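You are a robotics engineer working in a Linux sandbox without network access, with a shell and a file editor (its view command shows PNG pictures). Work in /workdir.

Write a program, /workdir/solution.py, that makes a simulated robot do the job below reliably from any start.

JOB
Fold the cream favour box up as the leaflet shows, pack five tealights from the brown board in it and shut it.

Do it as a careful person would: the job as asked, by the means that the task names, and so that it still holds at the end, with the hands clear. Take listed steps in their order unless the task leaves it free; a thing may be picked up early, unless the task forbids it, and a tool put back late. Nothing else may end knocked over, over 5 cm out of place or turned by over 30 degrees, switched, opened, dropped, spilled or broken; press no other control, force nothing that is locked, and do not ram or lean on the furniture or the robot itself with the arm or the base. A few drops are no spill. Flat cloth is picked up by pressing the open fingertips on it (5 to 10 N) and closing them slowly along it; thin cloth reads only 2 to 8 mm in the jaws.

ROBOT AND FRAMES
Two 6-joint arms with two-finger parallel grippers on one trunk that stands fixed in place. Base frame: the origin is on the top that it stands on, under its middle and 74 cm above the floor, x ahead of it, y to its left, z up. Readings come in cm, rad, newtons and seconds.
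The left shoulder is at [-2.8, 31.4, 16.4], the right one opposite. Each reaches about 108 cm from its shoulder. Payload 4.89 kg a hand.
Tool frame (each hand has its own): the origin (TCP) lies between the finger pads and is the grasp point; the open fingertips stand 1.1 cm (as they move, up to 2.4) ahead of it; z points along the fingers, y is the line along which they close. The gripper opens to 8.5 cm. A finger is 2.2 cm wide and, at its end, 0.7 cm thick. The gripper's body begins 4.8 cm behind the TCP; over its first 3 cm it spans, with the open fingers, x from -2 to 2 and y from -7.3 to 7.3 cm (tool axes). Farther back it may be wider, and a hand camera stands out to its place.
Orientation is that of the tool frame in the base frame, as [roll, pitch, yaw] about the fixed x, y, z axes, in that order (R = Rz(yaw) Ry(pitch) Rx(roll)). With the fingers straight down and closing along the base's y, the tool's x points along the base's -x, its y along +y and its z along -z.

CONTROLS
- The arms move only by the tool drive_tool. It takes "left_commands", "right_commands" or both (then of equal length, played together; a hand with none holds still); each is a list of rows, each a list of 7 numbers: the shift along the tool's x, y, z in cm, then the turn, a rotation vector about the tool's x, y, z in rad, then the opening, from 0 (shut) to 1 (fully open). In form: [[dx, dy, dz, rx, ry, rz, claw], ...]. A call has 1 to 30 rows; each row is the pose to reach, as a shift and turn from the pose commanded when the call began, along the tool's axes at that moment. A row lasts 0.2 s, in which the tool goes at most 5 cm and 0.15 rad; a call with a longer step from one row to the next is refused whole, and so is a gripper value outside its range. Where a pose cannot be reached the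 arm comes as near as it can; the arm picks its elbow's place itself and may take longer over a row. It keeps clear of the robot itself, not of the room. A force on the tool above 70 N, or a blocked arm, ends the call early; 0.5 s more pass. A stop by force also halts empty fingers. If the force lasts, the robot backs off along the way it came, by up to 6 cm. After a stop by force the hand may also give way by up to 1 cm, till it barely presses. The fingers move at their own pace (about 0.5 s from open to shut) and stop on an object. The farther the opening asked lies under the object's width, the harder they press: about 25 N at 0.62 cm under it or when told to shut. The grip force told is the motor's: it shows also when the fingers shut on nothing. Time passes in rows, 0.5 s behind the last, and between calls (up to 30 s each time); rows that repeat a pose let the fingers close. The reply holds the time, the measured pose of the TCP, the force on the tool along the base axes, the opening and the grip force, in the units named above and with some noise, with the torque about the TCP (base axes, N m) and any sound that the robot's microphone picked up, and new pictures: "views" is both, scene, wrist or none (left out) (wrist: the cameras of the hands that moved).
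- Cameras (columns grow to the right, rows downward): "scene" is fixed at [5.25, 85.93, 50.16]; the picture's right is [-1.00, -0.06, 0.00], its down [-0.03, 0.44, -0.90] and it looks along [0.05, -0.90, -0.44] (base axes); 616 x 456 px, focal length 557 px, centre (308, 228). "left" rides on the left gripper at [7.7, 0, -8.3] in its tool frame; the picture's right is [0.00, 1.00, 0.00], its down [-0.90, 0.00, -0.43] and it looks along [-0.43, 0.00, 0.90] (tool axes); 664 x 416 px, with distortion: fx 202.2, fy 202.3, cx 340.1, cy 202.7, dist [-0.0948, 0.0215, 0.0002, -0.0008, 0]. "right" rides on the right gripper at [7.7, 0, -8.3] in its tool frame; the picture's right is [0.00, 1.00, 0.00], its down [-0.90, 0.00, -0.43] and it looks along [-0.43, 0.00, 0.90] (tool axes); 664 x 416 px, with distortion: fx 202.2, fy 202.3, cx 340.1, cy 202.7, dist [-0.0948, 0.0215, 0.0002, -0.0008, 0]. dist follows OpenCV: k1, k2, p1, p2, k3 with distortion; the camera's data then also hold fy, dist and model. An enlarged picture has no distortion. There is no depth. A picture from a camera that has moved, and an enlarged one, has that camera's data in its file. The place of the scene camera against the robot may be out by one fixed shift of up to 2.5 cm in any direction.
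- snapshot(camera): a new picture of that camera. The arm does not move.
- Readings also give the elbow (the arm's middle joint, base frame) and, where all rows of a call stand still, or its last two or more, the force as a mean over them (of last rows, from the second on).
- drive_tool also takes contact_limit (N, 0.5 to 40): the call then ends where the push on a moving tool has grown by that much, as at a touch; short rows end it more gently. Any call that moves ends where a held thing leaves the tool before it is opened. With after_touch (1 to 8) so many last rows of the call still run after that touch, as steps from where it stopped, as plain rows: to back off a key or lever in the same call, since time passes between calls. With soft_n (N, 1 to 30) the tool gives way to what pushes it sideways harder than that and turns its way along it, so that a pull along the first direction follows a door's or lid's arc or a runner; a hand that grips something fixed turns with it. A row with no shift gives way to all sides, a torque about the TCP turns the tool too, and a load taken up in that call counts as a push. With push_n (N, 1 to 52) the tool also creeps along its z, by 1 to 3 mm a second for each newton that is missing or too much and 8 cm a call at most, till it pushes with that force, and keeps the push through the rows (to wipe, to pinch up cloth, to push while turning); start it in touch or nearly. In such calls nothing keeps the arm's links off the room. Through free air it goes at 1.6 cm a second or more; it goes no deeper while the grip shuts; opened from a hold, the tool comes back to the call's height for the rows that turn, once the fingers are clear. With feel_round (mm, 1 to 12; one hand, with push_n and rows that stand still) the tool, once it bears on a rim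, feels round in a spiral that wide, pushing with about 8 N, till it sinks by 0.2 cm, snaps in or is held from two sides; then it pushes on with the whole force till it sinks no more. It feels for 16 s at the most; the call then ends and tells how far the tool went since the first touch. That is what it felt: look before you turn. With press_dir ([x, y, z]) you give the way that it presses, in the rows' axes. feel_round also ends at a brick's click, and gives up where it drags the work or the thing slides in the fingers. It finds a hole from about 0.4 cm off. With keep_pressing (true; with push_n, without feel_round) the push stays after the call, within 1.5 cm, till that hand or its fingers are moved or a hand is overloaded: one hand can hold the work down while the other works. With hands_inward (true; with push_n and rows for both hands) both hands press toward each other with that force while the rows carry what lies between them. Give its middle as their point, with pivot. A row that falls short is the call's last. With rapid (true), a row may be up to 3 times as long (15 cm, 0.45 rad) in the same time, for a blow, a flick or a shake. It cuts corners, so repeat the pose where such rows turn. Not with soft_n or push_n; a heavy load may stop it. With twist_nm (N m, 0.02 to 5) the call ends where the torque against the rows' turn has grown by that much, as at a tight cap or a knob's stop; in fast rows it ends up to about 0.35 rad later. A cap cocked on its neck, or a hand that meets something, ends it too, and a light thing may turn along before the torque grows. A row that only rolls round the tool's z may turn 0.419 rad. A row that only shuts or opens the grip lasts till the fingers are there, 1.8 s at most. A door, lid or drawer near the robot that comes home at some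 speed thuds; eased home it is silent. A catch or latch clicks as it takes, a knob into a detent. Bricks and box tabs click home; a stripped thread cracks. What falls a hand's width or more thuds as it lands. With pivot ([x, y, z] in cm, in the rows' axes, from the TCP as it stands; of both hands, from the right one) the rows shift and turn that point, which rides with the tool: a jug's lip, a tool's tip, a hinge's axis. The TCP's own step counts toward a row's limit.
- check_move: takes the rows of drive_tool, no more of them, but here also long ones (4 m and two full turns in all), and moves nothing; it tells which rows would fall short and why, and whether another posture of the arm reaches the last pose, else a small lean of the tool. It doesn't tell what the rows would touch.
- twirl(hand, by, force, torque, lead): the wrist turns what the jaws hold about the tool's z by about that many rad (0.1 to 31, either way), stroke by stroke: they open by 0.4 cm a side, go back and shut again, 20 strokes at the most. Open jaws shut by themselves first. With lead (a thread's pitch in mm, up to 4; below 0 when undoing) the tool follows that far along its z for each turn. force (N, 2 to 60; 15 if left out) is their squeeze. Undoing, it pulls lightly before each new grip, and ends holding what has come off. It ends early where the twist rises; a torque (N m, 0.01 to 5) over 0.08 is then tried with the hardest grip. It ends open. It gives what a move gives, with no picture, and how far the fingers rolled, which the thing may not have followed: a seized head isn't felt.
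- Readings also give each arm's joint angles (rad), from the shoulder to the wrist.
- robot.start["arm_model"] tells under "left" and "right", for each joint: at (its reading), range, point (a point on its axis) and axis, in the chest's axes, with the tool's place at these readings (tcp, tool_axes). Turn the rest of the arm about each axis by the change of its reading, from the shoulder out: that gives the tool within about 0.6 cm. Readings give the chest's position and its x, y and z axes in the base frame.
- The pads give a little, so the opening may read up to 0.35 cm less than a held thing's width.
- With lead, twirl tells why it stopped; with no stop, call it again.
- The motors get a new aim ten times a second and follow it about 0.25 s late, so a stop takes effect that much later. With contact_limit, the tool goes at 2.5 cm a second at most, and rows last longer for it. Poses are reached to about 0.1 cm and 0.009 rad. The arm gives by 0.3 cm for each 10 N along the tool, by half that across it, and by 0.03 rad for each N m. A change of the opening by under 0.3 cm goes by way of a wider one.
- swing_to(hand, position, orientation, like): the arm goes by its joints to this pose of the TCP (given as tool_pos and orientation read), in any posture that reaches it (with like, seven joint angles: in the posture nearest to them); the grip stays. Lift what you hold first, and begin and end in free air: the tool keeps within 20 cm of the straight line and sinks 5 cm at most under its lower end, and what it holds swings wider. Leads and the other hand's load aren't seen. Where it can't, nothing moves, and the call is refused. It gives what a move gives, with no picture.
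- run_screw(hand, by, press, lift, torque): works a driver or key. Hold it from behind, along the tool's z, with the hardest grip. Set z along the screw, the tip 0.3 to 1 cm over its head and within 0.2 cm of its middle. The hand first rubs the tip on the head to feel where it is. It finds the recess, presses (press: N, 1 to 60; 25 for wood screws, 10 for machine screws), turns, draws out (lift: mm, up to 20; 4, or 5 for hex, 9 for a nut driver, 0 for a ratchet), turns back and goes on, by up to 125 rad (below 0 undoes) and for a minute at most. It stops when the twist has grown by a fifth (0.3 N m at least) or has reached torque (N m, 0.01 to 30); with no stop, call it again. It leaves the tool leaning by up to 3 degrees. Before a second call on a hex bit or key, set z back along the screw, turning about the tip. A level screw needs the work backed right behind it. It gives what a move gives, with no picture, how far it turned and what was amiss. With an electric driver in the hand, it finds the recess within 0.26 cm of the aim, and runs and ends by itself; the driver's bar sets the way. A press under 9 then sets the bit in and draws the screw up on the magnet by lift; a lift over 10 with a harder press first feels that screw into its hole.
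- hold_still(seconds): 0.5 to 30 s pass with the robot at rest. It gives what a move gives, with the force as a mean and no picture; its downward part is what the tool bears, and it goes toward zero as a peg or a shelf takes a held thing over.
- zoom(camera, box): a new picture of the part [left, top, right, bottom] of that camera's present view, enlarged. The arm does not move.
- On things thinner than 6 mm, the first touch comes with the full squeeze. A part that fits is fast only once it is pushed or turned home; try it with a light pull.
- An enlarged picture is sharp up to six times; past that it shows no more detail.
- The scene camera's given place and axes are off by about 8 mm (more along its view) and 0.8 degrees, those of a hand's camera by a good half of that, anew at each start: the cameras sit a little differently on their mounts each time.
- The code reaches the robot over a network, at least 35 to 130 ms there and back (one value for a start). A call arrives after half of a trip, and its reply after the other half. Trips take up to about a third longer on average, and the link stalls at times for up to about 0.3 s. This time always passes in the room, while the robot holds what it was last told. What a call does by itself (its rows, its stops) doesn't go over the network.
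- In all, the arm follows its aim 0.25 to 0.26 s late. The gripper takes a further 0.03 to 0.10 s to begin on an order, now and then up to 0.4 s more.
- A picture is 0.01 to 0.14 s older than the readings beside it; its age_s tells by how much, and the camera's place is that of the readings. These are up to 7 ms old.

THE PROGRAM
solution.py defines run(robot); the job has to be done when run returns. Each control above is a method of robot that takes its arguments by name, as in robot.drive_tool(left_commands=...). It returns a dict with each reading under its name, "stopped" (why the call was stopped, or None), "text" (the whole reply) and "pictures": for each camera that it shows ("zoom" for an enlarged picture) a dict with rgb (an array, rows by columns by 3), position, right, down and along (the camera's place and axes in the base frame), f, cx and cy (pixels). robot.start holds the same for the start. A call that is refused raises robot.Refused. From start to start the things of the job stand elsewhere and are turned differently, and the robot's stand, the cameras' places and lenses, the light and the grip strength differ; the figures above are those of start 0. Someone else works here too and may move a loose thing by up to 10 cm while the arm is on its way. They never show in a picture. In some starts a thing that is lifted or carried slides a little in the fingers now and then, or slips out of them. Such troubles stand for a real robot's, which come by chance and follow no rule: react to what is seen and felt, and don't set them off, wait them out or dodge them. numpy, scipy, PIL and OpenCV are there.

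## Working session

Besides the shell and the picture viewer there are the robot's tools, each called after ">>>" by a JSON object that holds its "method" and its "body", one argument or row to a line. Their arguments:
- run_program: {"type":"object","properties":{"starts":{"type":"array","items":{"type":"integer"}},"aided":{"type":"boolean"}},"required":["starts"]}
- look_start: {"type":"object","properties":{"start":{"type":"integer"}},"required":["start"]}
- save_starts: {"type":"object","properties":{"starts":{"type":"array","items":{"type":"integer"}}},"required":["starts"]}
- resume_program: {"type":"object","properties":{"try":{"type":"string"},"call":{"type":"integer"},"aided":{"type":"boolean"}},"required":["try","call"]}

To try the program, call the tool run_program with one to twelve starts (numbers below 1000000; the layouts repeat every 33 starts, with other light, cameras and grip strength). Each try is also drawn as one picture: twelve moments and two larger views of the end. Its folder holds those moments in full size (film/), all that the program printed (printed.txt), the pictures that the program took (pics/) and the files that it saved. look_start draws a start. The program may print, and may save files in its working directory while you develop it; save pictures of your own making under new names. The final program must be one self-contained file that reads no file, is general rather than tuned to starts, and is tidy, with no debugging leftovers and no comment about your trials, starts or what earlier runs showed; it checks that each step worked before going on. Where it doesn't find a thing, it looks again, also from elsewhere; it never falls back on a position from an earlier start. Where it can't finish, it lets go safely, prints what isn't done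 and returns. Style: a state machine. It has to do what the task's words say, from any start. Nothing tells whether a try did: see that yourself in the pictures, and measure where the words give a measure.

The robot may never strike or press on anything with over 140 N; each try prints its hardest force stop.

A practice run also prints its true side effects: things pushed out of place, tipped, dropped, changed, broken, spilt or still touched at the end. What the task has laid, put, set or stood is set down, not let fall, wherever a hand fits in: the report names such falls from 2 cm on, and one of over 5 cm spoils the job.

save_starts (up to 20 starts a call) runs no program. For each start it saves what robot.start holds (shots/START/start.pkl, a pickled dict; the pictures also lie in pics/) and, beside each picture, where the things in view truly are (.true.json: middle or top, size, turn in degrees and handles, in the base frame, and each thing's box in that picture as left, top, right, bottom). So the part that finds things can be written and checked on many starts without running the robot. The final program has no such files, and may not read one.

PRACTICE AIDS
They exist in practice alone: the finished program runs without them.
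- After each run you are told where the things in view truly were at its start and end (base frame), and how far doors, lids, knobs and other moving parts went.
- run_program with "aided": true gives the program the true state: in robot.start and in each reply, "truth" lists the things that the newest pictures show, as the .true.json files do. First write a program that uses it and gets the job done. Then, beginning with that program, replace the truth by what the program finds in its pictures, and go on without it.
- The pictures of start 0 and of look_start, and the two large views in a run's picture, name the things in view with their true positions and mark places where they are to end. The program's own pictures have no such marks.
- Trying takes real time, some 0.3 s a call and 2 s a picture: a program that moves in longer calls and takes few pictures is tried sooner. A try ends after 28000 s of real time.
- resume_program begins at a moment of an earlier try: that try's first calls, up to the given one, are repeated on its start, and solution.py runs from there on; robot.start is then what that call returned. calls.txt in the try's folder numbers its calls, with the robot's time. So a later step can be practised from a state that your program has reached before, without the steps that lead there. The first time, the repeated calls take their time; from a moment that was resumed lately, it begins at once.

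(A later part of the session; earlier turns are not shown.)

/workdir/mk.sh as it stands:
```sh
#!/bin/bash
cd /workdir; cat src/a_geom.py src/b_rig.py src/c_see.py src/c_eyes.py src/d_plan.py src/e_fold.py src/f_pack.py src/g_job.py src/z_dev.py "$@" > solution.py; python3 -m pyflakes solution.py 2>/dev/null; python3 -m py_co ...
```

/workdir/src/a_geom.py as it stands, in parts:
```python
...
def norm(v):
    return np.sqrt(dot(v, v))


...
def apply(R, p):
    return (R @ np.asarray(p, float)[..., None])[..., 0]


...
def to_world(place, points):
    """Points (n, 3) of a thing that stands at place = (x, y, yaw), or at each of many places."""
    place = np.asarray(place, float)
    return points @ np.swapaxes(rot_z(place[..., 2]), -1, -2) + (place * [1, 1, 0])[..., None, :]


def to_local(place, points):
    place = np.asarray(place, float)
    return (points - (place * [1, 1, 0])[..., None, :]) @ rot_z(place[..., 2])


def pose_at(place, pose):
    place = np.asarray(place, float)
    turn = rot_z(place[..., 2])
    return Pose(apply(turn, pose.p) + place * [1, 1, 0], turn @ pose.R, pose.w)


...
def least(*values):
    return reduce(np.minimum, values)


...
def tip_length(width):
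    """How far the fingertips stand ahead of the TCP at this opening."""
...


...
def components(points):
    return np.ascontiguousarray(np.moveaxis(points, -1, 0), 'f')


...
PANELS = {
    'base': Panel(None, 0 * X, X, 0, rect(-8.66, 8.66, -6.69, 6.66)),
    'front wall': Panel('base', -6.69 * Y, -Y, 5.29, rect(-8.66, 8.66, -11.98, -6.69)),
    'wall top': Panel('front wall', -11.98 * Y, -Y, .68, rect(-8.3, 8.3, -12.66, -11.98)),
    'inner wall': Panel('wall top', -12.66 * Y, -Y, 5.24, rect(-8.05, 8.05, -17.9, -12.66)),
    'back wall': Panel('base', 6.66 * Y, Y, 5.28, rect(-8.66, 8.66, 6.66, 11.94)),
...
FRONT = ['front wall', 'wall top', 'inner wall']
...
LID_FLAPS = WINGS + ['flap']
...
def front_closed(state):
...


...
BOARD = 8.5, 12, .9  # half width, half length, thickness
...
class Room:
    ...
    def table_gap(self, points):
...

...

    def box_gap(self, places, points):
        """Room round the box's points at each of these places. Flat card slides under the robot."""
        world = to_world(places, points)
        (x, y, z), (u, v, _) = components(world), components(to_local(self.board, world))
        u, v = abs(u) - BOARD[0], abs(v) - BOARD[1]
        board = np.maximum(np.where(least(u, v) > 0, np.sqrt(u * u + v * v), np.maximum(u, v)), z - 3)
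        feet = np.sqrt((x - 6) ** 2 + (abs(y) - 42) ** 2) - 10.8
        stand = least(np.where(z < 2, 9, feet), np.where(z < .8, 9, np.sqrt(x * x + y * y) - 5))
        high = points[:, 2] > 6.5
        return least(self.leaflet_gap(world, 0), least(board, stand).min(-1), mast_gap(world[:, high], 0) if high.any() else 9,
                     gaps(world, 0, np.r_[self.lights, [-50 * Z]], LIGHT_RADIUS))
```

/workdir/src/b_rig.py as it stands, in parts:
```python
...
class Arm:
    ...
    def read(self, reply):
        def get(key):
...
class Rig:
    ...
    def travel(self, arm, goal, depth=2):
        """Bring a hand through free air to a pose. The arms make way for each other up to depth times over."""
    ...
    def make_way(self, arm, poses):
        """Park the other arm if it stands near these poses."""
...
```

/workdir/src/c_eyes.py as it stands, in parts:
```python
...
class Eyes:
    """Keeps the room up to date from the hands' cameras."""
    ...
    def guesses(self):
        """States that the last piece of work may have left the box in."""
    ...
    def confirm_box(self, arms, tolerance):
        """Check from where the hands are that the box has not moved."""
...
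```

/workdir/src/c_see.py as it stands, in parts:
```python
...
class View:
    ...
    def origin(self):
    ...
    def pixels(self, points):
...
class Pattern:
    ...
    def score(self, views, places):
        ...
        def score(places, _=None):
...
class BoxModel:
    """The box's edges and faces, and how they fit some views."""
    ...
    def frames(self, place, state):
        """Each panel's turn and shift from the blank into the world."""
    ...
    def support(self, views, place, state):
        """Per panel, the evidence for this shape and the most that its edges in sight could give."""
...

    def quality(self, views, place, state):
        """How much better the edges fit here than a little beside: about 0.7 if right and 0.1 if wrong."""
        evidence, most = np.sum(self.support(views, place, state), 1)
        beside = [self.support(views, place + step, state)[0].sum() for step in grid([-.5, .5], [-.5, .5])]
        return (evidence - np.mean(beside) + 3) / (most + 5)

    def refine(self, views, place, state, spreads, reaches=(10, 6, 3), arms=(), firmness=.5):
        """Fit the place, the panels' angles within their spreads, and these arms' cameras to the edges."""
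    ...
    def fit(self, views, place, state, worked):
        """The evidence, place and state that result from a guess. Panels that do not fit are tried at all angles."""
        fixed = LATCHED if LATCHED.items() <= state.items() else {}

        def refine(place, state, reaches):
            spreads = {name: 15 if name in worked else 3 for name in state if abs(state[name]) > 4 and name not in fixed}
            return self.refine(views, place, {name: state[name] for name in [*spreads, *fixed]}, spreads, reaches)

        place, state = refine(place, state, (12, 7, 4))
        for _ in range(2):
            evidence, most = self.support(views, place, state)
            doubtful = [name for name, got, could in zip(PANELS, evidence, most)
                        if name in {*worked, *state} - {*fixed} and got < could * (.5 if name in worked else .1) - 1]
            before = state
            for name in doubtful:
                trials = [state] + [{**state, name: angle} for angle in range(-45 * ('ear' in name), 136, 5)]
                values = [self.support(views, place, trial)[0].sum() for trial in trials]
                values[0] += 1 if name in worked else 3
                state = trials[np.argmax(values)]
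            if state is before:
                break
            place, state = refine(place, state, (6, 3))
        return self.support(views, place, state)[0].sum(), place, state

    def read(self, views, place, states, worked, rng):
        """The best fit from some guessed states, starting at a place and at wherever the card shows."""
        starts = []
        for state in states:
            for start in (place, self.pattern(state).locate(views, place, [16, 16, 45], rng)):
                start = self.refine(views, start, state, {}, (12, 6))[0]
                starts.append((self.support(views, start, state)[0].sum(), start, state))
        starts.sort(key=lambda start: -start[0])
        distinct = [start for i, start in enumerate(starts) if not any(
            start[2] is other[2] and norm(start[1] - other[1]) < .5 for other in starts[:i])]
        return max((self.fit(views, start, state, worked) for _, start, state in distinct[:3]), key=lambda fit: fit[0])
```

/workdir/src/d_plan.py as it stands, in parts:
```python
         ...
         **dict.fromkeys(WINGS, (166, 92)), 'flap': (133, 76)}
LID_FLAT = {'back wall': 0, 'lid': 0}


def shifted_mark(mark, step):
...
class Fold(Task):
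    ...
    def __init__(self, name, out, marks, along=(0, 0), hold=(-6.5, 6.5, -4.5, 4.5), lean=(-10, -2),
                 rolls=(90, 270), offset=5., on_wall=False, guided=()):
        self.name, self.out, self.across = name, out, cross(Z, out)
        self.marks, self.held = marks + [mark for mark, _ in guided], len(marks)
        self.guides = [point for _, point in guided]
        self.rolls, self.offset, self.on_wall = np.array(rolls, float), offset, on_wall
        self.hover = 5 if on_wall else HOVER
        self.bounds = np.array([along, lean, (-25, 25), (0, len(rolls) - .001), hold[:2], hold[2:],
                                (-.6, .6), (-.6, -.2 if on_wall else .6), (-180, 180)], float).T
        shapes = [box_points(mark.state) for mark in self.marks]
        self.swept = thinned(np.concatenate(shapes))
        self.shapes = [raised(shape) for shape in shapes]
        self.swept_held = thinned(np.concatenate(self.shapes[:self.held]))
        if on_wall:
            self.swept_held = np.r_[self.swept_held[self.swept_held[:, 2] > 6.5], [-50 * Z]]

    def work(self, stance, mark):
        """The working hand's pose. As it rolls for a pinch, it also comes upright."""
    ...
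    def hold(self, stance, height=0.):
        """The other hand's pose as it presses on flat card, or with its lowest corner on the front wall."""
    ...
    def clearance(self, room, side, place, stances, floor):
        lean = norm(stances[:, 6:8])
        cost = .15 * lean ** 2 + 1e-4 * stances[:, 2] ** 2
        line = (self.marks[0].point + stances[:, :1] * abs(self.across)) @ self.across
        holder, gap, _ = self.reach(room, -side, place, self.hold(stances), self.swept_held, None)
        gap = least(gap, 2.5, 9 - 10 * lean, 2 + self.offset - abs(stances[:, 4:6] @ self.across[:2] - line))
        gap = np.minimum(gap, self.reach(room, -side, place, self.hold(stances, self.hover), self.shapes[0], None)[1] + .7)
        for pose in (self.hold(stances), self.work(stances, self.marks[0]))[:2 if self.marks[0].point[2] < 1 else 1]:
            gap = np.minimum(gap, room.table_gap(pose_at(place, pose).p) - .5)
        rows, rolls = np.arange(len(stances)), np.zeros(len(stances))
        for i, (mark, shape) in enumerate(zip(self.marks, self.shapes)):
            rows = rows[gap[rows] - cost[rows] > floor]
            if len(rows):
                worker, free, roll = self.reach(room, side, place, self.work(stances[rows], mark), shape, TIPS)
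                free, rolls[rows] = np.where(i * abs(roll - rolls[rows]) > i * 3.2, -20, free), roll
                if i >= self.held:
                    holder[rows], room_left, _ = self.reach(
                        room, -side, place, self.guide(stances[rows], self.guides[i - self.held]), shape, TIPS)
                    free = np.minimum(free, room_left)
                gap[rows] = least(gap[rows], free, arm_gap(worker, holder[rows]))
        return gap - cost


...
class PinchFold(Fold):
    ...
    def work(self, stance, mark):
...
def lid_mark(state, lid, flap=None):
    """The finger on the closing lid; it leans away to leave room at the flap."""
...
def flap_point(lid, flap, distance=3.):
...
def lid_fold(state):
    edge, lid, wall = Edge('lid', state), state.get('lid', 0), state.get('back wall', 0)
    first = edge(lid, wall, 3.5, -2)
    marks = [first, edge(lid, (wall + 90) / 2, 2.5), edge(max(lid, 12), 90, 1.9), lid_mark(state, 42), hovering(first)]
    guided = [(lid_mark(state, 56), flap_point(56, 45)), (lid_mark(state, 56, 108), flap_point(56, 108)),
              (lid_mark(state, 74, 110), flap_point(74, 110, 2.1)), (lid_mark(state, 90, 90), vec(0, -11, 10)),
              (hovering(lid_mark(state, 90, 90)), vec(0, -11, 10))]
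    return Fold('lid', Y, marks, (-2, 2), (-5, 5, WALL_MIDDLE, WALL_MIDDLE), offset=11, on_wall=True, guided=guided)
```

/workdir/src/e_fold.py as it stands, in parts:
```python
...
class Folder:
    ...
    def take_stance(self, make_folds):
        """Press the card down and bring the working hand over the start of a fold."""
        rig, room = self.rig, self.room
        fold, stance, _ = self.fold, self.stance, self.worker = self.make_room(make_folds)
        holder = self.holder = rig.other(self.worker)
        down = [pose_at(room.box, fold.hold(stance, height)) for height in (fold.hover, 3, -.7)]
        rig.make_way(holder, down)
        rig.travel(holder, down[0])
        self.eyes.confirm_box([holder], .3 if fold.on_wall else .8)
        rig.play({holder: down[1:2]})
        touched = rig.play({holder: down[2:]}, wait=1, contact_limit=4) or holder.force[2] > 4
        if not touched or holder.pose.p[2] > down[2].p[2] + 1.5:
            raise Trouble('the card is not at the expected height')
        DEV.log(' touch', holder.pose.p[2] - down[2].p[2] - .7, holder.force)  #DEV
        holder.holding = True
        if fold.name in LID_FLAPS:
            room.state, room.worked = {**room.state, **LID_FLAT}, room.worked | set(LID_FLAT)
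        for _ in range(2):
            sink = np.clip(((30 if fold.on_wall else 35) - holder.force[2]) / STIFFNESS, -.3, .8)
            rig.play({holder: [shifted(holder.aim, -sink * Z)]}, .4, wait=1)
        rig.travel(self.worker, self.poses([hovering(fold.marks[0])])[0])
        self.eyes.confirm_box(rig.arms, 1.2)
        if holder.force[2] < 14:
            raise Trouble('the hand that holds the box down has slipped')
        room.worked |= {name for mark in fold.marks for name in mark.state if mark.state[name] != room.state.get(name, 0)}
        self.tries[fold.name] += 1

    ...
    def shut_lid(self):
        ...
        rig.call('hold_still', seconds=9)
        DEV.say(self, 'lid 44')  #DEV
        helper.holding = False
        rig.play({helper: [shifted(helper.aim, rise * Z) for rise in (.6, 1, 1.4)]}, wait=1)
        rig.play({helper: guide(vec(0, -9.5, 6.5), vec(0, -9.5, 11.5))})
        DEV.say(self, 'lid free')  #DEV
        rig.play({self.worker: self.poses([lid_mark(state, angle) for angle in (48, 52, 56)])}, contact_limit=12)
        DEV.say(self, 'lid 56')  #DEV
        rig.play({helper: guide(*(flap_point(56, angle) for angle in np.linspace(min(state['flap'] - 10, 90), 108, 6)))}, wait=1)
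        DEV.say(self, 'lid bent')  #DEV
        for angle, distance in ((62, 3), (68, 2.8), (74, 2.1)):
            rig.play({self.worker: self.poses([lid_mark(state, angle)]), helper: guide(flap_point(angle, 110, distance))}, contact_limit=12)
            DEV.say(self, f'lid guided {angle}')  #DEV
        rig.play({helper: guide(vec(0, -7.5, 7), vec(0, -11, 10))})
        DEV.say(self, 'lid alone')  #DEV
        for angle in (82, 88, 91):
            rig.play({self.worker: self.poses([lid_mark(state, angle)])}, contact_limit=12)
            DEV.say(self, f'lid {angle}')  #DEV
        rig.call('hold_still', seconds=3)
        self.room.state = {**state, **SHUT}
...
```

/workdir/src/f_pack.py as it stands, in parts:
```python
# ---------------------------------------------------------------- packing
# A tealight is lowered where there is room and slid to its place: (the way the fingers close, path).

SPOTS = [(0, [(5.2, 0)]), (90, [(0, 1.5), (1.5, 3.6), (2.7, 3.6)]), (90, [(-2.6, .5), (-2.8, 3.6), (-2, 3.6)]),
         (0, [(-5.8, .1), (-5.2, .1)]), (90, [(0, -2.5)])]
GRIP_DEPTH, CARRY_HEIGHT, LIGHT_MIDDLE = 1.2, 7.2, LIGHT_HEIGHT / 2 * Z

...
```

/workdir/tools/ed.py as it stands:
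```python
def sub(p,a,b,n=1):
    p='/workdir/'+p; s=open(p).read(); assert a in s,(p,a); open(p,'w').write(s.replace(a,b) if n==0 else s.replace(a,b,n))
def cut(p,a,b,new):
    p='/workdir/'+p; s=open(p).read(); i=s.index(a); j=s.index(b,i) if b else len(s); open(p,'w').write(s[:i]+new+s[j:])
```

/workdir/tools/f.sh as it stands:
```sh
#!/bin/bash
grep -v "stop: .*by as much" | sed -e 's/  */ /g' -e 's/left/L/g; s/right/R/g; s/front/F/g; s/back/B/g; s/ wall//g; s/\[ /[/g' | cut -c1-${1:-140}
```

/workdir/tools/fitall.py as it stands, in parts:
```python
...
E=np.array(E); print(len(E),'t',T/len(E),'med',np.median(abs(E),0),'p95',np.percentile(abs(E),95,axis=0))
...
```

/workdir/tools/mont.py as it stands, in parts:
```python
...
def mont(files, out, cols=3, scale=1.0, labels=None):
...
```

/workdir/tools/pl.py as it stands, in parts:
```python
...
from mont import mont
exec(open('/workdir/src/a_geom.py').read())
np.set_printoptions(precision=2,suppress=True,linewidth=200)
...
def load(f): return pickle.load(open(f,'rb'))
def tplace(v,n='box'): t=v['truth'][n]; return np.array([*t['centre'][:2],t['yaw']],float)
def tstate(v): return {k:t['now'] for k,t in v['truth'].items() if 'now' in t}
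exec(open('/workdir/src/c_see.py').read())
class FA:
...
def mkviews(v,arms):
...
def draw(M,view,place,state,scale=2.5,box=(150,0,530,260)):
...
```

View /workdir/tmp/m1.png

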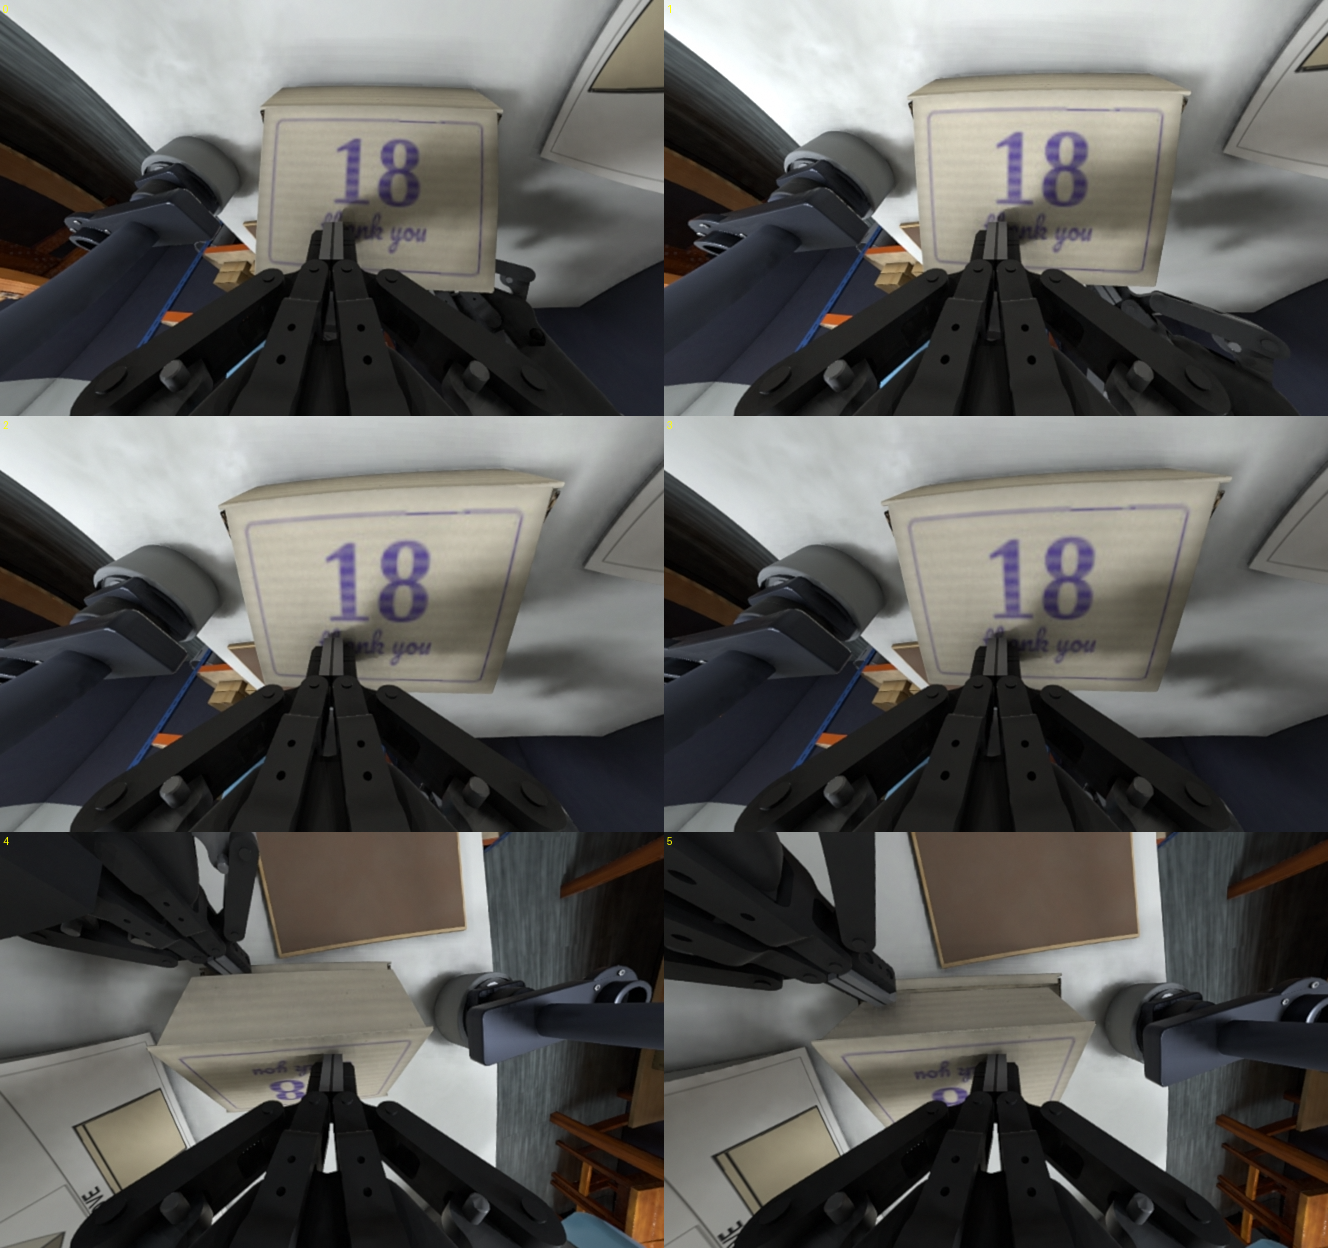

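```bash
cd /workdir; for s in 2 14 7; do echo $s; grep "packed\|plan tealight" runs/049_start$s/log.txt | tail -13 | tools/f.sh; done; python3 - <<'EOF'
exec(open('/workdir/tools/pl.py').read())
for s in (2,14,7):
    last=None
    for f in sorted(glob.glob(f'runs/049_start{s}/v*.pkl')):
        v=load(f)
        if v['tl'] and 'box' in v['truth']:
            p=to_local(tplace(v),np.array([t['centre'] for t in v['tl']])); p=p[(abs(p[:,:2])<[9,7]).all(1)]
            if len(p) and v['tag']=='view': print(s,f[-8:-4],p.round(1).tolist())
print(v['tl'][:1], load('runs/049_start7/v060.pkl')['tl'][:1])
EOF
```

```text
2
 packed [] 0 5
 plan tealight 2.6 -1 [1.59 -10.83 0.38 0.35]
 packed [[5.1, 0.0]] 0 4
 plan tealight 2.6 -1 [3.84 79.48 0.5 0.61]
 packed [[5.5, -0.0], [2.7, 3.1]] 0 3
 plan tealight 2.6 -1 [1.6 -4.8 -0.08 0.96]
 packed [[-2.1, 3.4], [5.9, -0.3], [3.8, 3.3]] 0 2
 plan tealight 2.5 -1 [0.27 -163.71 -1.23 1.83]
 packed [[-1.8, 3.6], [-5.0, -0.1], [5.8, -0.3], [3.8, 3.3]] 0 1
 plan tealight 2.3 -1 [0.82 138.16 9.99 1.49]
 packed [[-1.8, 3.6], [0.2, -2.6], [5.9, -0.3], [-5.2, 0.0], [3.8, 3.3]] 0 0
 packed [[-1.8, 3.6], [-5.2, 0.1], [0.2, -2.6], [5.9, -0.3], [3.8, 3.3]] 0 0
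 packed [[-1.8, 3.6], [0.2, -2.6], [6.0, -0.3], [3.8, 3.3], [-5.2, 0.0]] 0 0
14
 packed [] 0 5
 packed [] 0 5
 plan tealight 2.6 -1 [0.58 -159.2 0.91 1.05]
 packed [[5.5, 0.0]] 0 4
 plan tealight 2.5 -1 [0.22 137.44 3.94 0.79]
 packed [[3.0, 3.4], [5.7, -0.1]] 0 3
 plan tealight 2.2 -1 [1.64 -37.7 -12.06 1.22]
 packed [[-1.8, 3.7], [4.4, 3.5], [5.9, -0.3]] 0 2
 plan tealight 1.9 -1 [0.01 -58.16 -22.49 0. ]
 packed [[-1.6, 4.0], [4.4, 3.6], [-5.3, -0.0], [5.9, -0.3]] 0 1
 plan tealight 2.2 1 [0.52 96.71 9.91 1.32]
 packed [[4.5, 3.5], [-0.1, -2.8], [-1.6, 4.0], [-5.4, -0.0], [5.9, -0.3]] 0 0
 packed [[-0.1, -2.7], [-5.5, 0.0], [-1.5, 4.1], [4.3, 3.6], [5.9, -0.2]] 0 0
7
 packed [] 0 5
 packed [] 0 5
 plan tealight 2.6 1 [4.9 22.12 -1.02 0.02]
 packed [[5.4, 0.1]] 0 4
 plan tealight 2.6 1 [2.4 -83.66 -0.9 1.69]
 packed [[2.7, 3.8], [5.6, 0.1]] 0 3
 plan tealight 2.4 1 [2.72 -17.48 -4.84 0.51]
 packed [[5.6, 0.0], [-1.9, 3.9], [4.0, 4.0]] 0 2
 plan tealight 2.2 1 [1.26 2.53 -11.18 0.31]
 packed [[5.6, 0.0], [-5.4, 0.2], [-1.8, 4.0], [4.0, 4.0]] 0 1
 plan tealight 1.9 1 [0.65 40.14 -21.37 1.32]
 packed [[5.6, 0.0], [-5.4, 0.2], [-1.8, 4.0], [-0.0, -2.4], [3.9, 4.0]] 0 0
 packed [[-5.5, 0.1], [5.5, 0.2], [-1.8, 4.1], [0.0, -2.4], [4.0, 3.9]] 0 0
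2 v050 [[5.1, 0.1, 1.3]]
2 v052 [[5.4, -0.0, 1.3], [2.7, 3.1, 1.3]]
2 v054 [[5.8, -0.3, 1.3], [3.8, 3.3, 1.3], [-2.1, 3.3, 1.3]]
2 v056 [[5.8, -0.3, 1.3], [3.8, 3.3, 1.3], [-1.8, 3.7, 1.3], [-4.9, -0.2, 1.3]]
2 v058 [[6.0, -0.3, 1.3], [3.8, 3.3, 1.3], [-1.8, 3.7, 1.3], [-5.2, -0.0, 1.3], [0.2, -2.6, 1.3]]
2 v060 [[6.0, -0.3, 1.3], [3.8, 3.3, 1.3], [-1.8, 3.7, 1.3], [-5.2, -0.0, 1.3], [0.2, -2.6, 1.3]]
2 v063 [[5.9, -0.3, 1.3], [3.7, 3.4, 1.3], [-1.9, 3.6, 1.3], [-5.2, 0.1, 1.3], [0.2, -2.6, 1.3]]
2 v070 [[6.0, -0.5, 1.3], [3.8, 3.3, 1.3], [-1.7, 3.6, 1.3], [-5.2, 0.0, 1.3], [0.2, -2.7, 1.3]]
2 v077 [[6.0, -0.5, 1.3], [3.9, 3.4, 1.3], [-1.7, 3.8, 1.3], [-5.2, 0.1, 1.3], [0.2, -2.7, 1.3]]
2 v084 [[6.0, -0.4, 1.3], [3.9, 3.4, 1.3], [-1.7, 3.8, 1.3], [-5.2, 0.1, 1.3], [0.3, -2.8, 1.3]]
2 v091 [[6.1, -0.6, 1.3], [3.9, 3.4, 1.3], [-1.7, 3.8, 1.3], [-5.2, 0.2, 1.3]]
14 v052 [[5.5, 0.0, 1.3]]
14 v054 [[5.7, -0.0, 1.3], [2.9, 3.5, 1.3]]
14 v056 [[5.9, -0.2, 1.3], [4.3, 3.6, 1.3], [-1.7, 3.7, 1.3]]
14 v058 [[5.9, -0.2, 1.3], [4.3, 3.6, 1.3], [-1.5, 4.0, 1.3], [-5.4, -0.1, 1.3]]
14 v060 [[5.9, -0.2, 1.3], [4.3, 3.6, 1.3], [-1.5, 4.0, 1.3], [-5.4, 0.0, 1.3], [-0.1, -2.7, 1.3]]
14 v063 [[5.9, -0.3, 1.3], [4.3, 3.5, 1.3], [-1.5, 4.0, 1.3], [-5.4, 0.0, 1.3], [-0.1, -2.8, 1.3]]
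14 v065 [[6.0, -0.3, 1.3], [4.4, 3.6, 1.3], [-1.5, 4.1, 1.3], [-5.5, 0.1, 1.3], [-0.0, -2.7, 1.3]]
14 v072 [[5.9, -0.2, 1.3], [4.2, 3.6, 1.3], [-1.6, 4.0, 1.3], [-5.5, -0.1, 1.3], [-0.1, -2.8, 1.3]]
7 v053 [[5.3, 0.2, 1.3]]
7 v055 [[5.5, 0.2, 1.3], [2.6, 3.9, 1.3]]
7 v057 [[5.5, 0.2, 1.3], [3.9, 4.2, 1.3], [-2.0, 4.0, 1.3]]
7 v059 [[5.5, 0.2, 1.3], [3.9, 4.2, 1.3], [-1.8, 4.1, 1.3], [-5.5, 0.3, 1.3]]
7 v061 [[5.5, 0.2, 1.3], [3.9, 4.2, 1.3], [-1.8, 4.1, 1.3], [-5.5, 0.3, 1.3], [-0.0, -2.2, 1.3]]
7 v064 [[5.5, 0.1, 1.3], [4.0, 4.1, 1.3], [-1.8, 4.1, 1.3], [-5.4, 0.2, 1.3], [-0.1, -2.4, 1.3]]
7 v071 [[5.4, -0.2, 1.3], [4.0, 4.0, 1.3], [-1.7, 4.2, 1.3], [-5.4, 0.3, 1.3], [-0.0, -2.3, 1.3]]
[{'name': 'tealight', 'centre': [29.7, 12.9, 1.3], 'size': [4.2, 4.2, 2.0], 'yaw': -17.0, 'tilt': 0, 'foot_top_z': [0.3, 2.3]}] [{'name': 'tealight', 'centre': [29.2, 13.2, 1.3], 'size': [4.2, 4.2, 2.0], 'yaw': -26.0, 'tilt': 0, 'foot_top_z': [0.3, 2.3]}]
```

```bash
cd /workdir; python3 - <<'EOF'
exec(open('/workdir/tools/pl.py').read())
for s in (2,14,7):
    for f in sorted(glob.glob(f'runs/049_start{s}/v*.pkl')):
        v=load(f)
        if v['tag'].startswith('lid'):
            t=v['truth']; b=v['box']; o=''
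            for n in ('box','back wall','lid','front wall'):
                if n in v['seen']: o+=f" {n}={to_local(b,np.array([t[n]['centre']]))[0].round(2)} {(t[n]['yaw']-b[2]+90)%180-90:.1f}"
            print(s,f[-8:-4],v['tag'],o)
EOF
```

```text
Traceback (most recent call last):
  File "<stdin>", line 8, in <module>
KeyError: 'yaw'
```

```bash
cd /workdir; python3 - <<'EOF'
exec(open('/workdir/tools/pl.py').read())
for s in (2,14,7):
    for f in sorted(glob.glob(f'runs/049_start{s}/v*.pkl')):
        v=load(f)
        if v['tag'].startswith('lid'):
            t=v['truth']; b=v['box']; o=''
            for n in ('box','back wall','lid','front wall'):
                if n in v['seen']: o+=f" {n}={to_local(b,np.array([t[n]['centre']]))[0].round(2)}"+(f" {(t[n]['yaw']-b[2]+90)%180-90:.1f}" if 'yaw' in t[n] else '')
            print(s,f[-8:-4],v['tag'],o)
EOF
```

```text
2 v066 lid 44  box=[-0.01  0.04  0.2 ] 0.4 back wall=[0.03 6.69 2.8 ] lid=[-0.02  2.32  9.9 ] front wall=[ 0.05 -6.58  2.8 ]
2 v067 lid bent  box=[ 0.01 -0.06  0.2 ] 1.4 back wall=[-0.17  6.64  2.8 ] lid=[0.  1.5 8.8] front wall=[ 0.2  -6.75  2.8 ]
2 v068 lid alone  box=[-0.14  0.11  0.2 ] 3.4 back wall=[-0.51  6.75  2.8 ] lid=[-0.18  1.03  7.7 ] front wall=[ 0.24 -6.53  2.8 ]
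2 v069 lid 91  box=[-0.14  0.11  0.2 ] 3.4 back wall=[-0.54  6.85  2.8 ] lid=[-0.23  1.22  7.6 ] front wall=[ 0.24 -6.53  2.8 ]
2 v073 lid 44  box=[0.1  0.19 0.2 ] -0.2 back wall=[0.09 7.21 2.8 ] lid=[0.07 3.03 9.5 ] front wall=[ 0.16 -6.52  2.8 ]
2 v074 lid bent  box=[0.1  0.19 0.2 ] -0.2 back wall=[0.1  7.11 2.8 ] lid=[0.14 2.13 8.6 ] front wall=[ 0.16 -6.52  2.8 ]
2 v075 lid alone  box=[0.08 0.29 0.2 ] 0.8 back wall=[0.01 7.09 2.8 ] lid=[0.15 1.52 7.6 ] front wall=[ 0.24 -6.4   2.8 ]
2 v076 lid 91  box=[0.08 0.29 0.2 ] 0.8 back wall=[0.01 7.09 2.8 ] lid=[0.15 1.52 7.6 ] front wall=[ 0.24 -6.4   2.8 ]
2 v080 lid 44  box=[0.07 0.19 0.2 ] -0.0 back wall=[0.07 7.28 2.8 ] lid=[0.11 3.13 9.5 ] front wall=[ 0.01 -6.5   2.8 ]
2 v081 lid bent  box=[0.07 0.19 0.2 ] -0.0 back wall=[0.08 7.18 2.8 ] lid=[0.06 2.21 8.7 ] front wall=[ 0.01 -6.5   2.8 ]
2 v082 lid alone  box=[0.06 0.29 0.2 ] -0.0 back wall=[-0.02  7.16  2.8 ] lid=[0.07 1.51 7.6 ] front wall=[ 0.1  -6.38  2.8 ]
2 v083 lid 91  box=[0.06 0.29 0.2 ] -0.0 back wall=[-0.    7.06  2.8 ] lid=[0.07 1.51 7.6 ] front wall=[-0.  -6.4  2.8]
2 v087 lid 44  box=[0.01 0.06 0.2 ] 0.1 back wall=[-0.08  7.11  2.8 ] lid=[0.   2.98 9.5 ] front wall=[ 0.05 -6.61  2.8 ]
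2 v088 lid bent  box=[ 0.06 -0.24  0.2 ] 0.1 back wall=[-0.04  6.82  2.8 ] lid=[0.   2.28 9.2 ] front wall=[ 0.1 -6.9  2.8]
2 v089 lid alone  box=[ 0.03 -0.04  0.2 ] 2.1 back wall=[-0.14  6.8   2.8 ] lid=[-0.01  0.96  7.  ] front wall=[ 0.27 -6.68  2.8 ]
2 v090 lid 91  box=[ 0.03 -0.04  0.2 ] 2.1 back wall=[-0.12  6.7   2.8 ] lid=[0.04 0.56 5.1 ] front wall=[ 0.27 -6.68  2.8 ]
14 v068 lid 44  box=[-0.26  0.1   0.2 ] -0.3 lid=[-0.31  2.4   9.9 ] front wall=[-0.35 -6.65  2.8 ]
14 v069 lid bent  box=[-0.29  0.    0.2 ] -0.3 lid=[-0.25  1.55  8.9 ] front wall=[-0.35 -6.65  2.8 ]
14 v070 lid alone  box=[-0.26  0.1   0.2 ] -1.3 back wall=[-0.19  6.74  2.8 ] lid=[-0.28  0.73  7.  ] front wall=[-0.35 -6.65  2.8 ]
14 v071 lid 91  box=[-0.26  0.1   0.2 ] -1.3 lid=[-0.24  0.51  5.1 ] front wall=[-0.35 -6.65  2.8 ]
7 v067 lid 44  box=[ 0.02 -0.07  0.2 ] 0.5 lid=[0.04 2.15 9.8 ] front wall=[ 0.12 -6.76  2.8 ]
7 v068 lid bent  box=[ 0.   -0.21  0.2 ] 1.5 lid=[0.04 1.29 8.9 ] front wall=[ 0.1 -6.9  2.8]
7 v069 lid alone  box=[ 0.   -0.21  0.2 ] 1.5 back wall=[-0.09  6.47  2.8 ] lid=[0.06 0.57 7.  ] front wall=[ 0.18 -6.84  2.8 ]
7 v070 lid 91  box=[ 0.   -0.21  0.2 ] 1.5 back wall=[-0.15  6.55  2.8 ] lid=[-0.02  0.51  5.1 ] front wall=[ 0.18 -6.84  2.8 ]
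```

```bash
cd /workdir; cp -r src src_049; cat tools/fitall.py | head -40; python3 - <<'EOF'
exec(open('tools/ed.py').read())
# board clearance
sub('src/a_geom.py','''    def box_gap(self, places, points):
        """Room round the box's points at each of these places. Flat card slides under the robot."""
        world = to_world(places, points)
        (x, y, z), (u, v, _) = components(world), components(to_local(self.board, world))
        u, v = abs(u) - BOARD[0], abs(v) - BOARD[1]
        board = np.maximum(np.where(least(u, v) > 0, np.sqrt(u * u + v * v), np.maximum(u, v)), z - 3)
''','''    def board_gap(self, points):
        u, v, _ = components(to_local(self.board, points))
        u, v = abs(u) - BOARD[0], abs(v) - BOARD[1]
        return np.where(least(u, v) > 0, np.sqrt(u * u + v * v), np.maximum(u, v))

    def box_gap(self, places, points):
        """Room round the box's points at each of these places. Flat card slides under the robot."""
        world = to_world(places, points)
        x, y, z = components(world)
        board = np.maximum(self.board_gap(world), z - 3)
''')
sub('src/d_plan.py','''        for pose in (self.hold(stances), self.work(stances, self.marks[0]))[:2 if self.marks[0].point[2] < 1 else 1]:
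            gap = np.minimum(gap, room.table_gap(pose_at(place, pose).p) - .5)
''','''        gap = np.minimum(gap, room.table_gap(pose_at(place, self.hold(stances)).p) - .5)
        if self.marks[0].point[2] < 1:
            pose = pose_at(place, self.work(stances, self.marks[0]))
            tip = pose.p + tip_length(0) * pose.R[..., 2]
            gap = least(gap, room.table_gap(tip) - .5, 2 * (room.board_gap(tip) - 1.8))
''')
sub('src/d_plan.py',"(-.6, -.2 if on_wall else .6)","(-.6, -.3 if on_wall else .6)")
sub('src/d_plan.py',"offset=11, on_wall=True","offset=2.5, on_wall=True")
sub('src/d_plan.py','''    guided = [(lid_mark(state, 56), flap_point(56, 45)), (lid_mark(state, 56, 108), flap_point(56, 108)),
              (lid_mark(state, 74, 110), flap_point(74, 110, 2.1)), ''','''    guided = [(lid_mark(state, 56), flap_point(56, 45)), (lid_mark(state, 56, FLAP_IN), flap_point(56, FLAP_IN)),
              (lid_mark(state, 74, FLAP_IN), flap_point(74, FLAP_IN, 2.1)), ''')
sub('src/d_plan.py',"LID_FLAT = {'back wall': 0, 'lid': 0}\n","LID_FLAT = {'back wall': 0, 'lid': 0}\nFLAP_IN = 115  # bent so far, the flap passes well inside the front wall\n")
sub('src/e_fold.py',"min(state['flap'] - 10, 90), 108, 6)","min(state['flap'] - 10, 90), FLAP_IN, 6)")
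sub('src/e_fold.py',"flap_point(angle, 110, distance)","flap_point(angle, FLAP_IN, distance)")
sub('src/e_fold.py','''        down = [pose_at(room.box, fold.hold(stance, height)) for height in (fold.hover, 3, -.7)]
        rig.make_way(holder, down)
        rig.travel(holder, down[0])
        self.eyes.confirm_box([holder], .3 if fold.on_wall else .8)
''','''        local = [fold.hold(stance, height) for height in (fold.hover, 3, -.7)]
        rig.make_way(holder, [pose_at(room.box, pose) for pose in local])
        rig.travel(holder, pose_at(room.box, local[0]))
        self.eyes.confirm_box([holder], .9)
        down = [pose_at(room.box, pose) for pose in local]
''')
cut('src/f_pack.py',"SPOTS = [","GRIP_DEPTH, CARRY","""SPOTS = [(90, [(-2.9, -2.3)]), (90, [(2.9, -2.3), (1.15, -2.3)]),
         (90, [(-2.9, 2.8)]), (90, [(2.9, 2.8), (1.15, 2.8)]), (0, [(5.4, .2), (4.8, .2)])]
""")
sub('src/f_pack.py',"# A tealight is lowered where there is room and slid to its place: (the way the fingers close, path).",
"# A tealight is lowered where the fingers have room and slid to its place, pushing its neighbour along,\n# so that all five end clear of the lid's wings and flap: (the way the fingers close, path).")
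# silhouette
sub('src/c_see.py','''    def quality(self''','''    def score(self, views, place, state):
        """The evidence for a shape, and how much of the card in sight it accounts for."""
        R, t = self.frames(place, state)
        total = self.support(views, place, state)[0].sum()
        for view in views:
            outline = np.int32(view.pixels(apply(R[self.owner], self.point) + t[self.owner]).round())
            covered = np.zeros_like(view.layers['cream'])
            for i in range(len(PANELS)):
                cv2.fillPoly(covered, [outline[self.owner == i]], 1)
            pixel_area = (view.origin()[2] / view.picture['f']) ** 2
            total += .15 * pixel_area * (covered * np.maximum(view.layers['cream'], 0)).sum()
        return total

    def quality(self''')
sub('src/c_see.py',"values = [self.support(views, place, trial)[0].sum() for trial in trials]","values = [self.score(views, place, trial) for trial in trials]")
sub('src/c_see.py',"        place, state = refine(place, state, (12, 7, 4))\n","        guess = state\n        place, state = refine(place, state, (12, 7, 4))\n")
sub('src/c_see.py',"        return self.support(views, place, state)[0].sum(), place, state\n",
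"""        surprise = sum(min(abs(state.get(name, 0) - guess.get(name, 0)) / 10, 2) for name in PANELS)
        return self.score(views, place, state) - surprise, place, state
""")
sub('src/c_see.py',"starts.append((self.support(views, start, state)[0].sum(), start, state))","starts.append((self.score(views, start, state), start, state))")
EOF
./mk.sh; grep -n "SPOTS = " -A3 src/f_pack.py
cat > tools/reg.py <<'EOF'
"""reg.py GLOB...: re-read saved views with the present code; prints the ones that differ from the truth"""
exec(open('/workdir/tools/pl.py').read())
exec(open('/workdir/src/c_eyes.py').read())
class R: pass
M=BoxModel(); n=bad=0; t0=time.process_time(); ALL=os.environ.get('ALL')
for f in sorted(sum((glob.glob(g) for g in sys.argv[1:]),[])):
    v=load(f)
    if v['tag']!='view' or 'before' not in v: continue
    arms={k:FA(k) for k in('left','right')}
    for k,a in arms.items(): a.camera_error,a.white=v['cams'][k]
    views=mkviews(v,arms); E=Eyes.__new__(Eyes); E.room=R(); E.room.state,E.room.worked,E.seen_state=v['state'],v['worked'],v['before']
    _,p,s=M.read(views,v['box'],list(E.guesses()),v['worked'],np.random.default_rng(0)); q=M.quality(views,p,s); n+=1
    if 'box' not in v['seen']: continue
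    tr={k:a for k,a in tstate(v).items() if k in v['seen'] and k in PANELS}; e=p-tplace(v); e[2]=(e[2]+180)%360-180
    off={k:(round(s.get(k,0)),round(a)) for k,a in tr.items() if abs(s.get(k,0)-a)>10 and not(k in FRONT and front_closed(s) and tr.get('front wall',90)>85)}
    if off or norm(e*[1,1,.25])>.45 or q<.45 or ALL: bad+=1; print(f[5:-4],e,round(q,2),off,flush=True)
print(n,'views',bad,'odd',round((time.process_time()-t0)/n,2),'s each')
EOF
python3 tools/reg.py 'runs/049_start[17]/v*.pkl' & python3 tools/reg.py 'runs/049_start2/v*.pkl' 'runs/049_start14/v*.pkl'; wait
```

```text
exec(open('/workdir/tools/pl.py').read())
M=BoxModel(); I=load('tmp/index.pkl'); rng=np.random.default_rng(0); E=[]; A={}; T=0; bad=[]
for d in load('tmp/camcal.pkl'):
    if not re.search(sys.argv[1],d): continue
    arms=calarms(d); prev={}
    for f,v in I[d]:
        if v['tag']!='view': continue
        tr={k:x for k,x in tstate(v).items() if k in v['seen']}; guess=dict(v['state']); worked=[k for k in guess if guess[k]!=prev.get(k,0)]; prev={**guess,**tr}
        if abs(guess.get('back wall',0)-prev.get('back wall',0))>30 or prev.get('lid',0)>20: continue
        t=time.time(); w=mkviews(load(f),arms); pl0=M.pattern(guess).locate(w,v['box'],[14,16,50],rng)
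        ev,pl,st=M.fit(w,pl0,guess,worked); T+=time.time()-t
        e=pl-tplace(v); e[2]=(e[2]+180)%360-180; E.append(e); da={k:st.get(k,0)-x for k,x in tr.items()}
        for k,x in da.items():
            if abs(tr[k])>4: A.setdefault(k.replace('left ','').replace('right ',''),[]).append(x)
        big={k:(round(tr[k]),round(st.get(k,0))) for k,x in da.items() if abs(x)>8}
        if norm(e[:2])>.3 or abs(e[2])>1.2 or big: print(f[5:-4],'coarse',(pl0-tplace(v)).round(1),'e',e,'ev',round(ev),'/',round(M.support(w,pl,st)[1].sum()),big); bad.append((f,draw(M,w[0],pl,st,1.5)))
E=np.array(E); print(len(E),'t',T/len(E),'med',np.median(abs(E),0),'p95',np.percentile(abs(E),95,axis=0))
for k,x in A.items(): print(k,len(x),np.percentile(x,[2,15,50,85,98]).round(1),end=' | ')
if bad: mont([b[1] for b in bad[:12]],'tmp/m1.png',3,1,[b[0][5:] for b in bad[:12]])
5:SPOTS = [(90, [(-2.9, -2.3)]), (90, [(2.9, -2.3), (1.15, -2.3)]),
6-         (90, [(-2.9, 2.8)]), (90, [(2.9, 2.8), (1.15, 2.8)]), (0, [(5.4, .2), (4.8, .2)])]
7-GRIP_DEPTH, CARRY_HEIGHT, LIGHT_MIDDLE = 1.2, 7.2, LIGHT_HEIGHT / 2 * Z
8-
049_start1/v026 [ 0.09  0.17 -0.14] 0.69 {'front wall': (18, 0)}
049_start1/v040 [ 0.11  0.13 -0.26] 0.71 {'front wall': (26, 0)}
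049_start1/v054 [0.02 0.04 0.54] 0.75 {'front wall': (21, 0)}
049_start1/v068 [0.05 0.06 0.48] 0.74 {'front wall': (19, 0)}
37 views 4 odd 1.49 s each
049_start2/v091 [ 0.07  0.11 -0.65] 1.27 {'flap': (59, 86)}
51 views 1 odd 1.38 s each
```

```bash
cd /workdir; cat > tmp/p2.py <<'EOF'
exec(open('/workdir/tools/pl.py').read())
exec(open('/workdir/src/c_eyes.py').read())
class R: pass
M=BoxModel(); ims=[]
for f in sys.argv[1:]:
    v=load(f'runs/{f}.pkl'); arms={k:FA(k) for k in('left','right')}
    for k,a in arms.items(): a.camera_error,a.white=v['cams'][k]
    views=mkviews(v,arms); E=Eyes.__new__(Eyes); E.room=R(); E.room.state,E.room.worked,E.seen_state=v['state'],v['worked'],v['before']
    val,place,state=M.read(views,v['box'],list(E.guesses()),v['worked'],np.random.default_rng(0))
    ts={**state,**{k:a for k,a in tstate(v).items() if k in PANELS and k in v['seen']}}
    if ts.get('front wall',0)<3: ts.update(dict.fromkeys(FRONT,0))
    tp,_=M.refine(views,tplace(v),ts,{},(6,3))
    for p,s in((place,state),(tp,ts)):
        e,m=M.support(views,p,s); print(f,round(val,1),round(M.score(views,p,s),1),round(e.sum(),1),round(M.quality(views,p,s),2),{n:round(s.get(n,0)) for n in FRONT+['back wall','lid']+LID_FLAPS})
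        ims.append(draw(M,views[0],p,s,1.2))
    c=cv2.resize(np.uint8(127+127*views[0].layers['cream']),None,fx=1.2,fy=1.2)[:312,180:636]; ims.append(np.dstack([c]*3))
mont(ims,'tmp/m1.png',3,1)
EOF
python3 tmp/p2.py 049_start1/v026 049_start1/v040 049_start1/v068
```

```text
049_start1/v026 167.8 171.3 33.6 0.69 {'front wall': 18, 'wall top': 14, 'inner wall': 0, 'back wall': 0, 'lid': 0, 'left wing': 0, 'right wing': 0, 'flap': 0}
049_start1/v026 167.8 171.7 36.0 0.75 {'front wall': 0, 'wall top': 0, 'inner wall': 0, 'back wall': 0, 'lid': 0, 'left wing': 0, 'right wing': 0, 'flap': 0}
049_start1/v040 169.9 172.1 32.9 0.71 {'front wall': 26, 'wall top': 0, 'inner wall': 0, 'back wall': 0, 'lid': 0, 'left wing': 0, 'right wing': 0, 'flap': 0}
049_start1/v040 169.9 168.1 31.2 0.74 {'front wall': 0, 'wall top': 0, 'inner wall': 0, 'back wall': 0, 'lid': 0, 'left wing': 0, 'right wing': 0, 'flap': 0}
049_start1/v068 184.3 187.8 38.7 0.74 {'front wall': 19, 'wall top': 0, 'inner wall': 13, 'back wall': 0, 'lid': 0, 'left wing': 0, 'right wing': 0, 'flap': 0}
049_start1/v068 184.3 182.0 34.8 0.74 {'front wall': 0, 'wall top': 0, 'inner wall': 0, 'back wall': 0, 'lid': 0, 'left wing': 0, 'right wing': 0, 'flap': 0}
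```

View /workdir/tmp/m1.png

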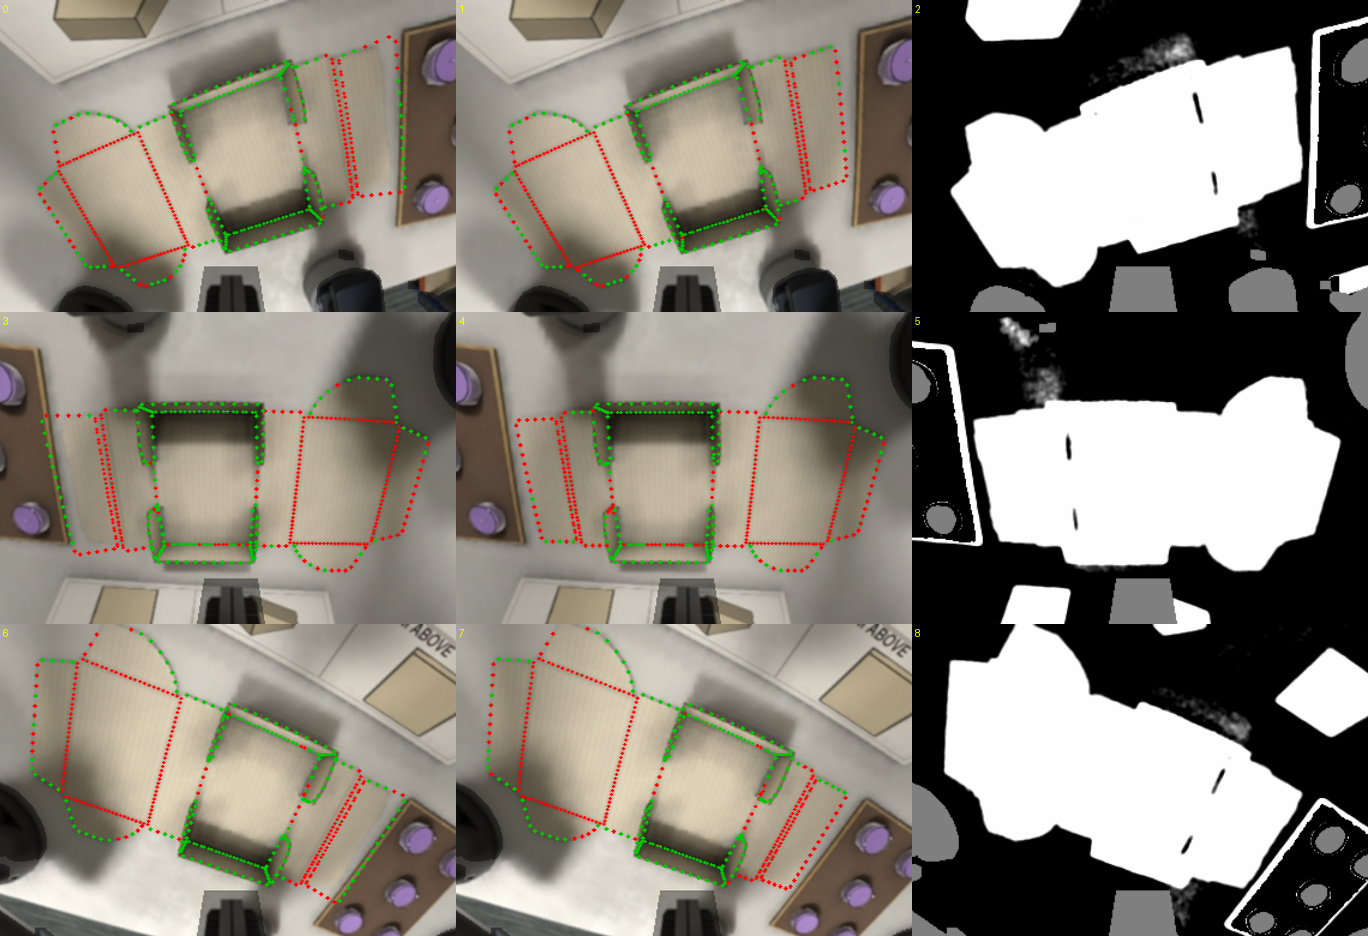

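```bash
cd /workdir; python3 - <<'EOF'
exec(open('tools/ed.py').read())
sub('src/c_see.py',"total += .15 * pixel_area * (covered * np.maximum(view.layers['cream'], 0)).sum()","total += .3 * pixel_area * (covered * (view.layers['cream'] - .3 * view.layers['seen'])).sum()")
sub('src/c_see.py',"and how much of the card in sight it accounts for.","and how well its outline holds the card in sight.")
EOF
./mk.sh; ls -d runs/04[0-8]*| tr '\n' ' '; python3 tools/reg.py 'runs/049_start[17]/v*.pkl' & python3 tools/reg.py 'runs/049_start2/v*.pkl' 'runs/049_start14/v*.pkl'; wait; python3 - <<'EOF'
import pickle,glob
for d in ('047','048','046','045'):
    f=sorted(glob.glob(f'/workdir/runs/{d}_*/v*.pkl'))
    if f: print(d,len(f),list(pickle.load(open(f[-1],'rb'))))
EOF
```

```text
runs/040_start1 runs/040_start11 runs/040_start25 runs/040_start4 runs/041_start1 runs/041_start11 runs/041_start17 runs/041_start25 runs/042_start1 runs/042_start11 runs/042_start17 runs/042_start25 runs/043_start1 runs/043_start11 runs/043_start14 runs/043_start17 runs/044_start1 runs/044_start11 runs/044_start14 runs/044_start17 runs/045_start1 runs/045_start11 runs/045_start17 runs/045_start2 runs/045_start23 runs/045_start24 runs/045_start26 runs/045_start7 runs/046_start1 runs/046_start11 runs/046_start110 runs/046_start143 runs/046_start17 runs/046_start34 runs/046_start44 runs/046_start77 runs/047_start14 runs/047_start22 runs/048_start16 runs/048_start21 runs/048_start28 runs/048_start30 37 views 0 odd 1.27 s each
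049_start2/v091 [ 0.07  0.11 -0.65] 1.27 {'flap': (59, 86)}
51 views 1 odd 1.24 s each
047 12 ['tag', 'pictures', 'truth', 'seen', 'tl', 'q', 'poses', 'cams', 'state', 'box', 'worked', 'board', 'leaflet']
048 40 ['tag', 'pictures', 'truth', 'seen', 'tl', 'q', 'poses', 'cams', 'state', 'box', 'worked', 'board', 'leaflet', 'fit', 'before']
046 405 ['tag', 'pictures', 'truth', 'seen', 'tl', 'q', 'poses', 'state', 'box']
045 272 ['tag', 'pictures', 'truth', 'seen', 'tl', 'q', 'poses', 'state', 'box']
```

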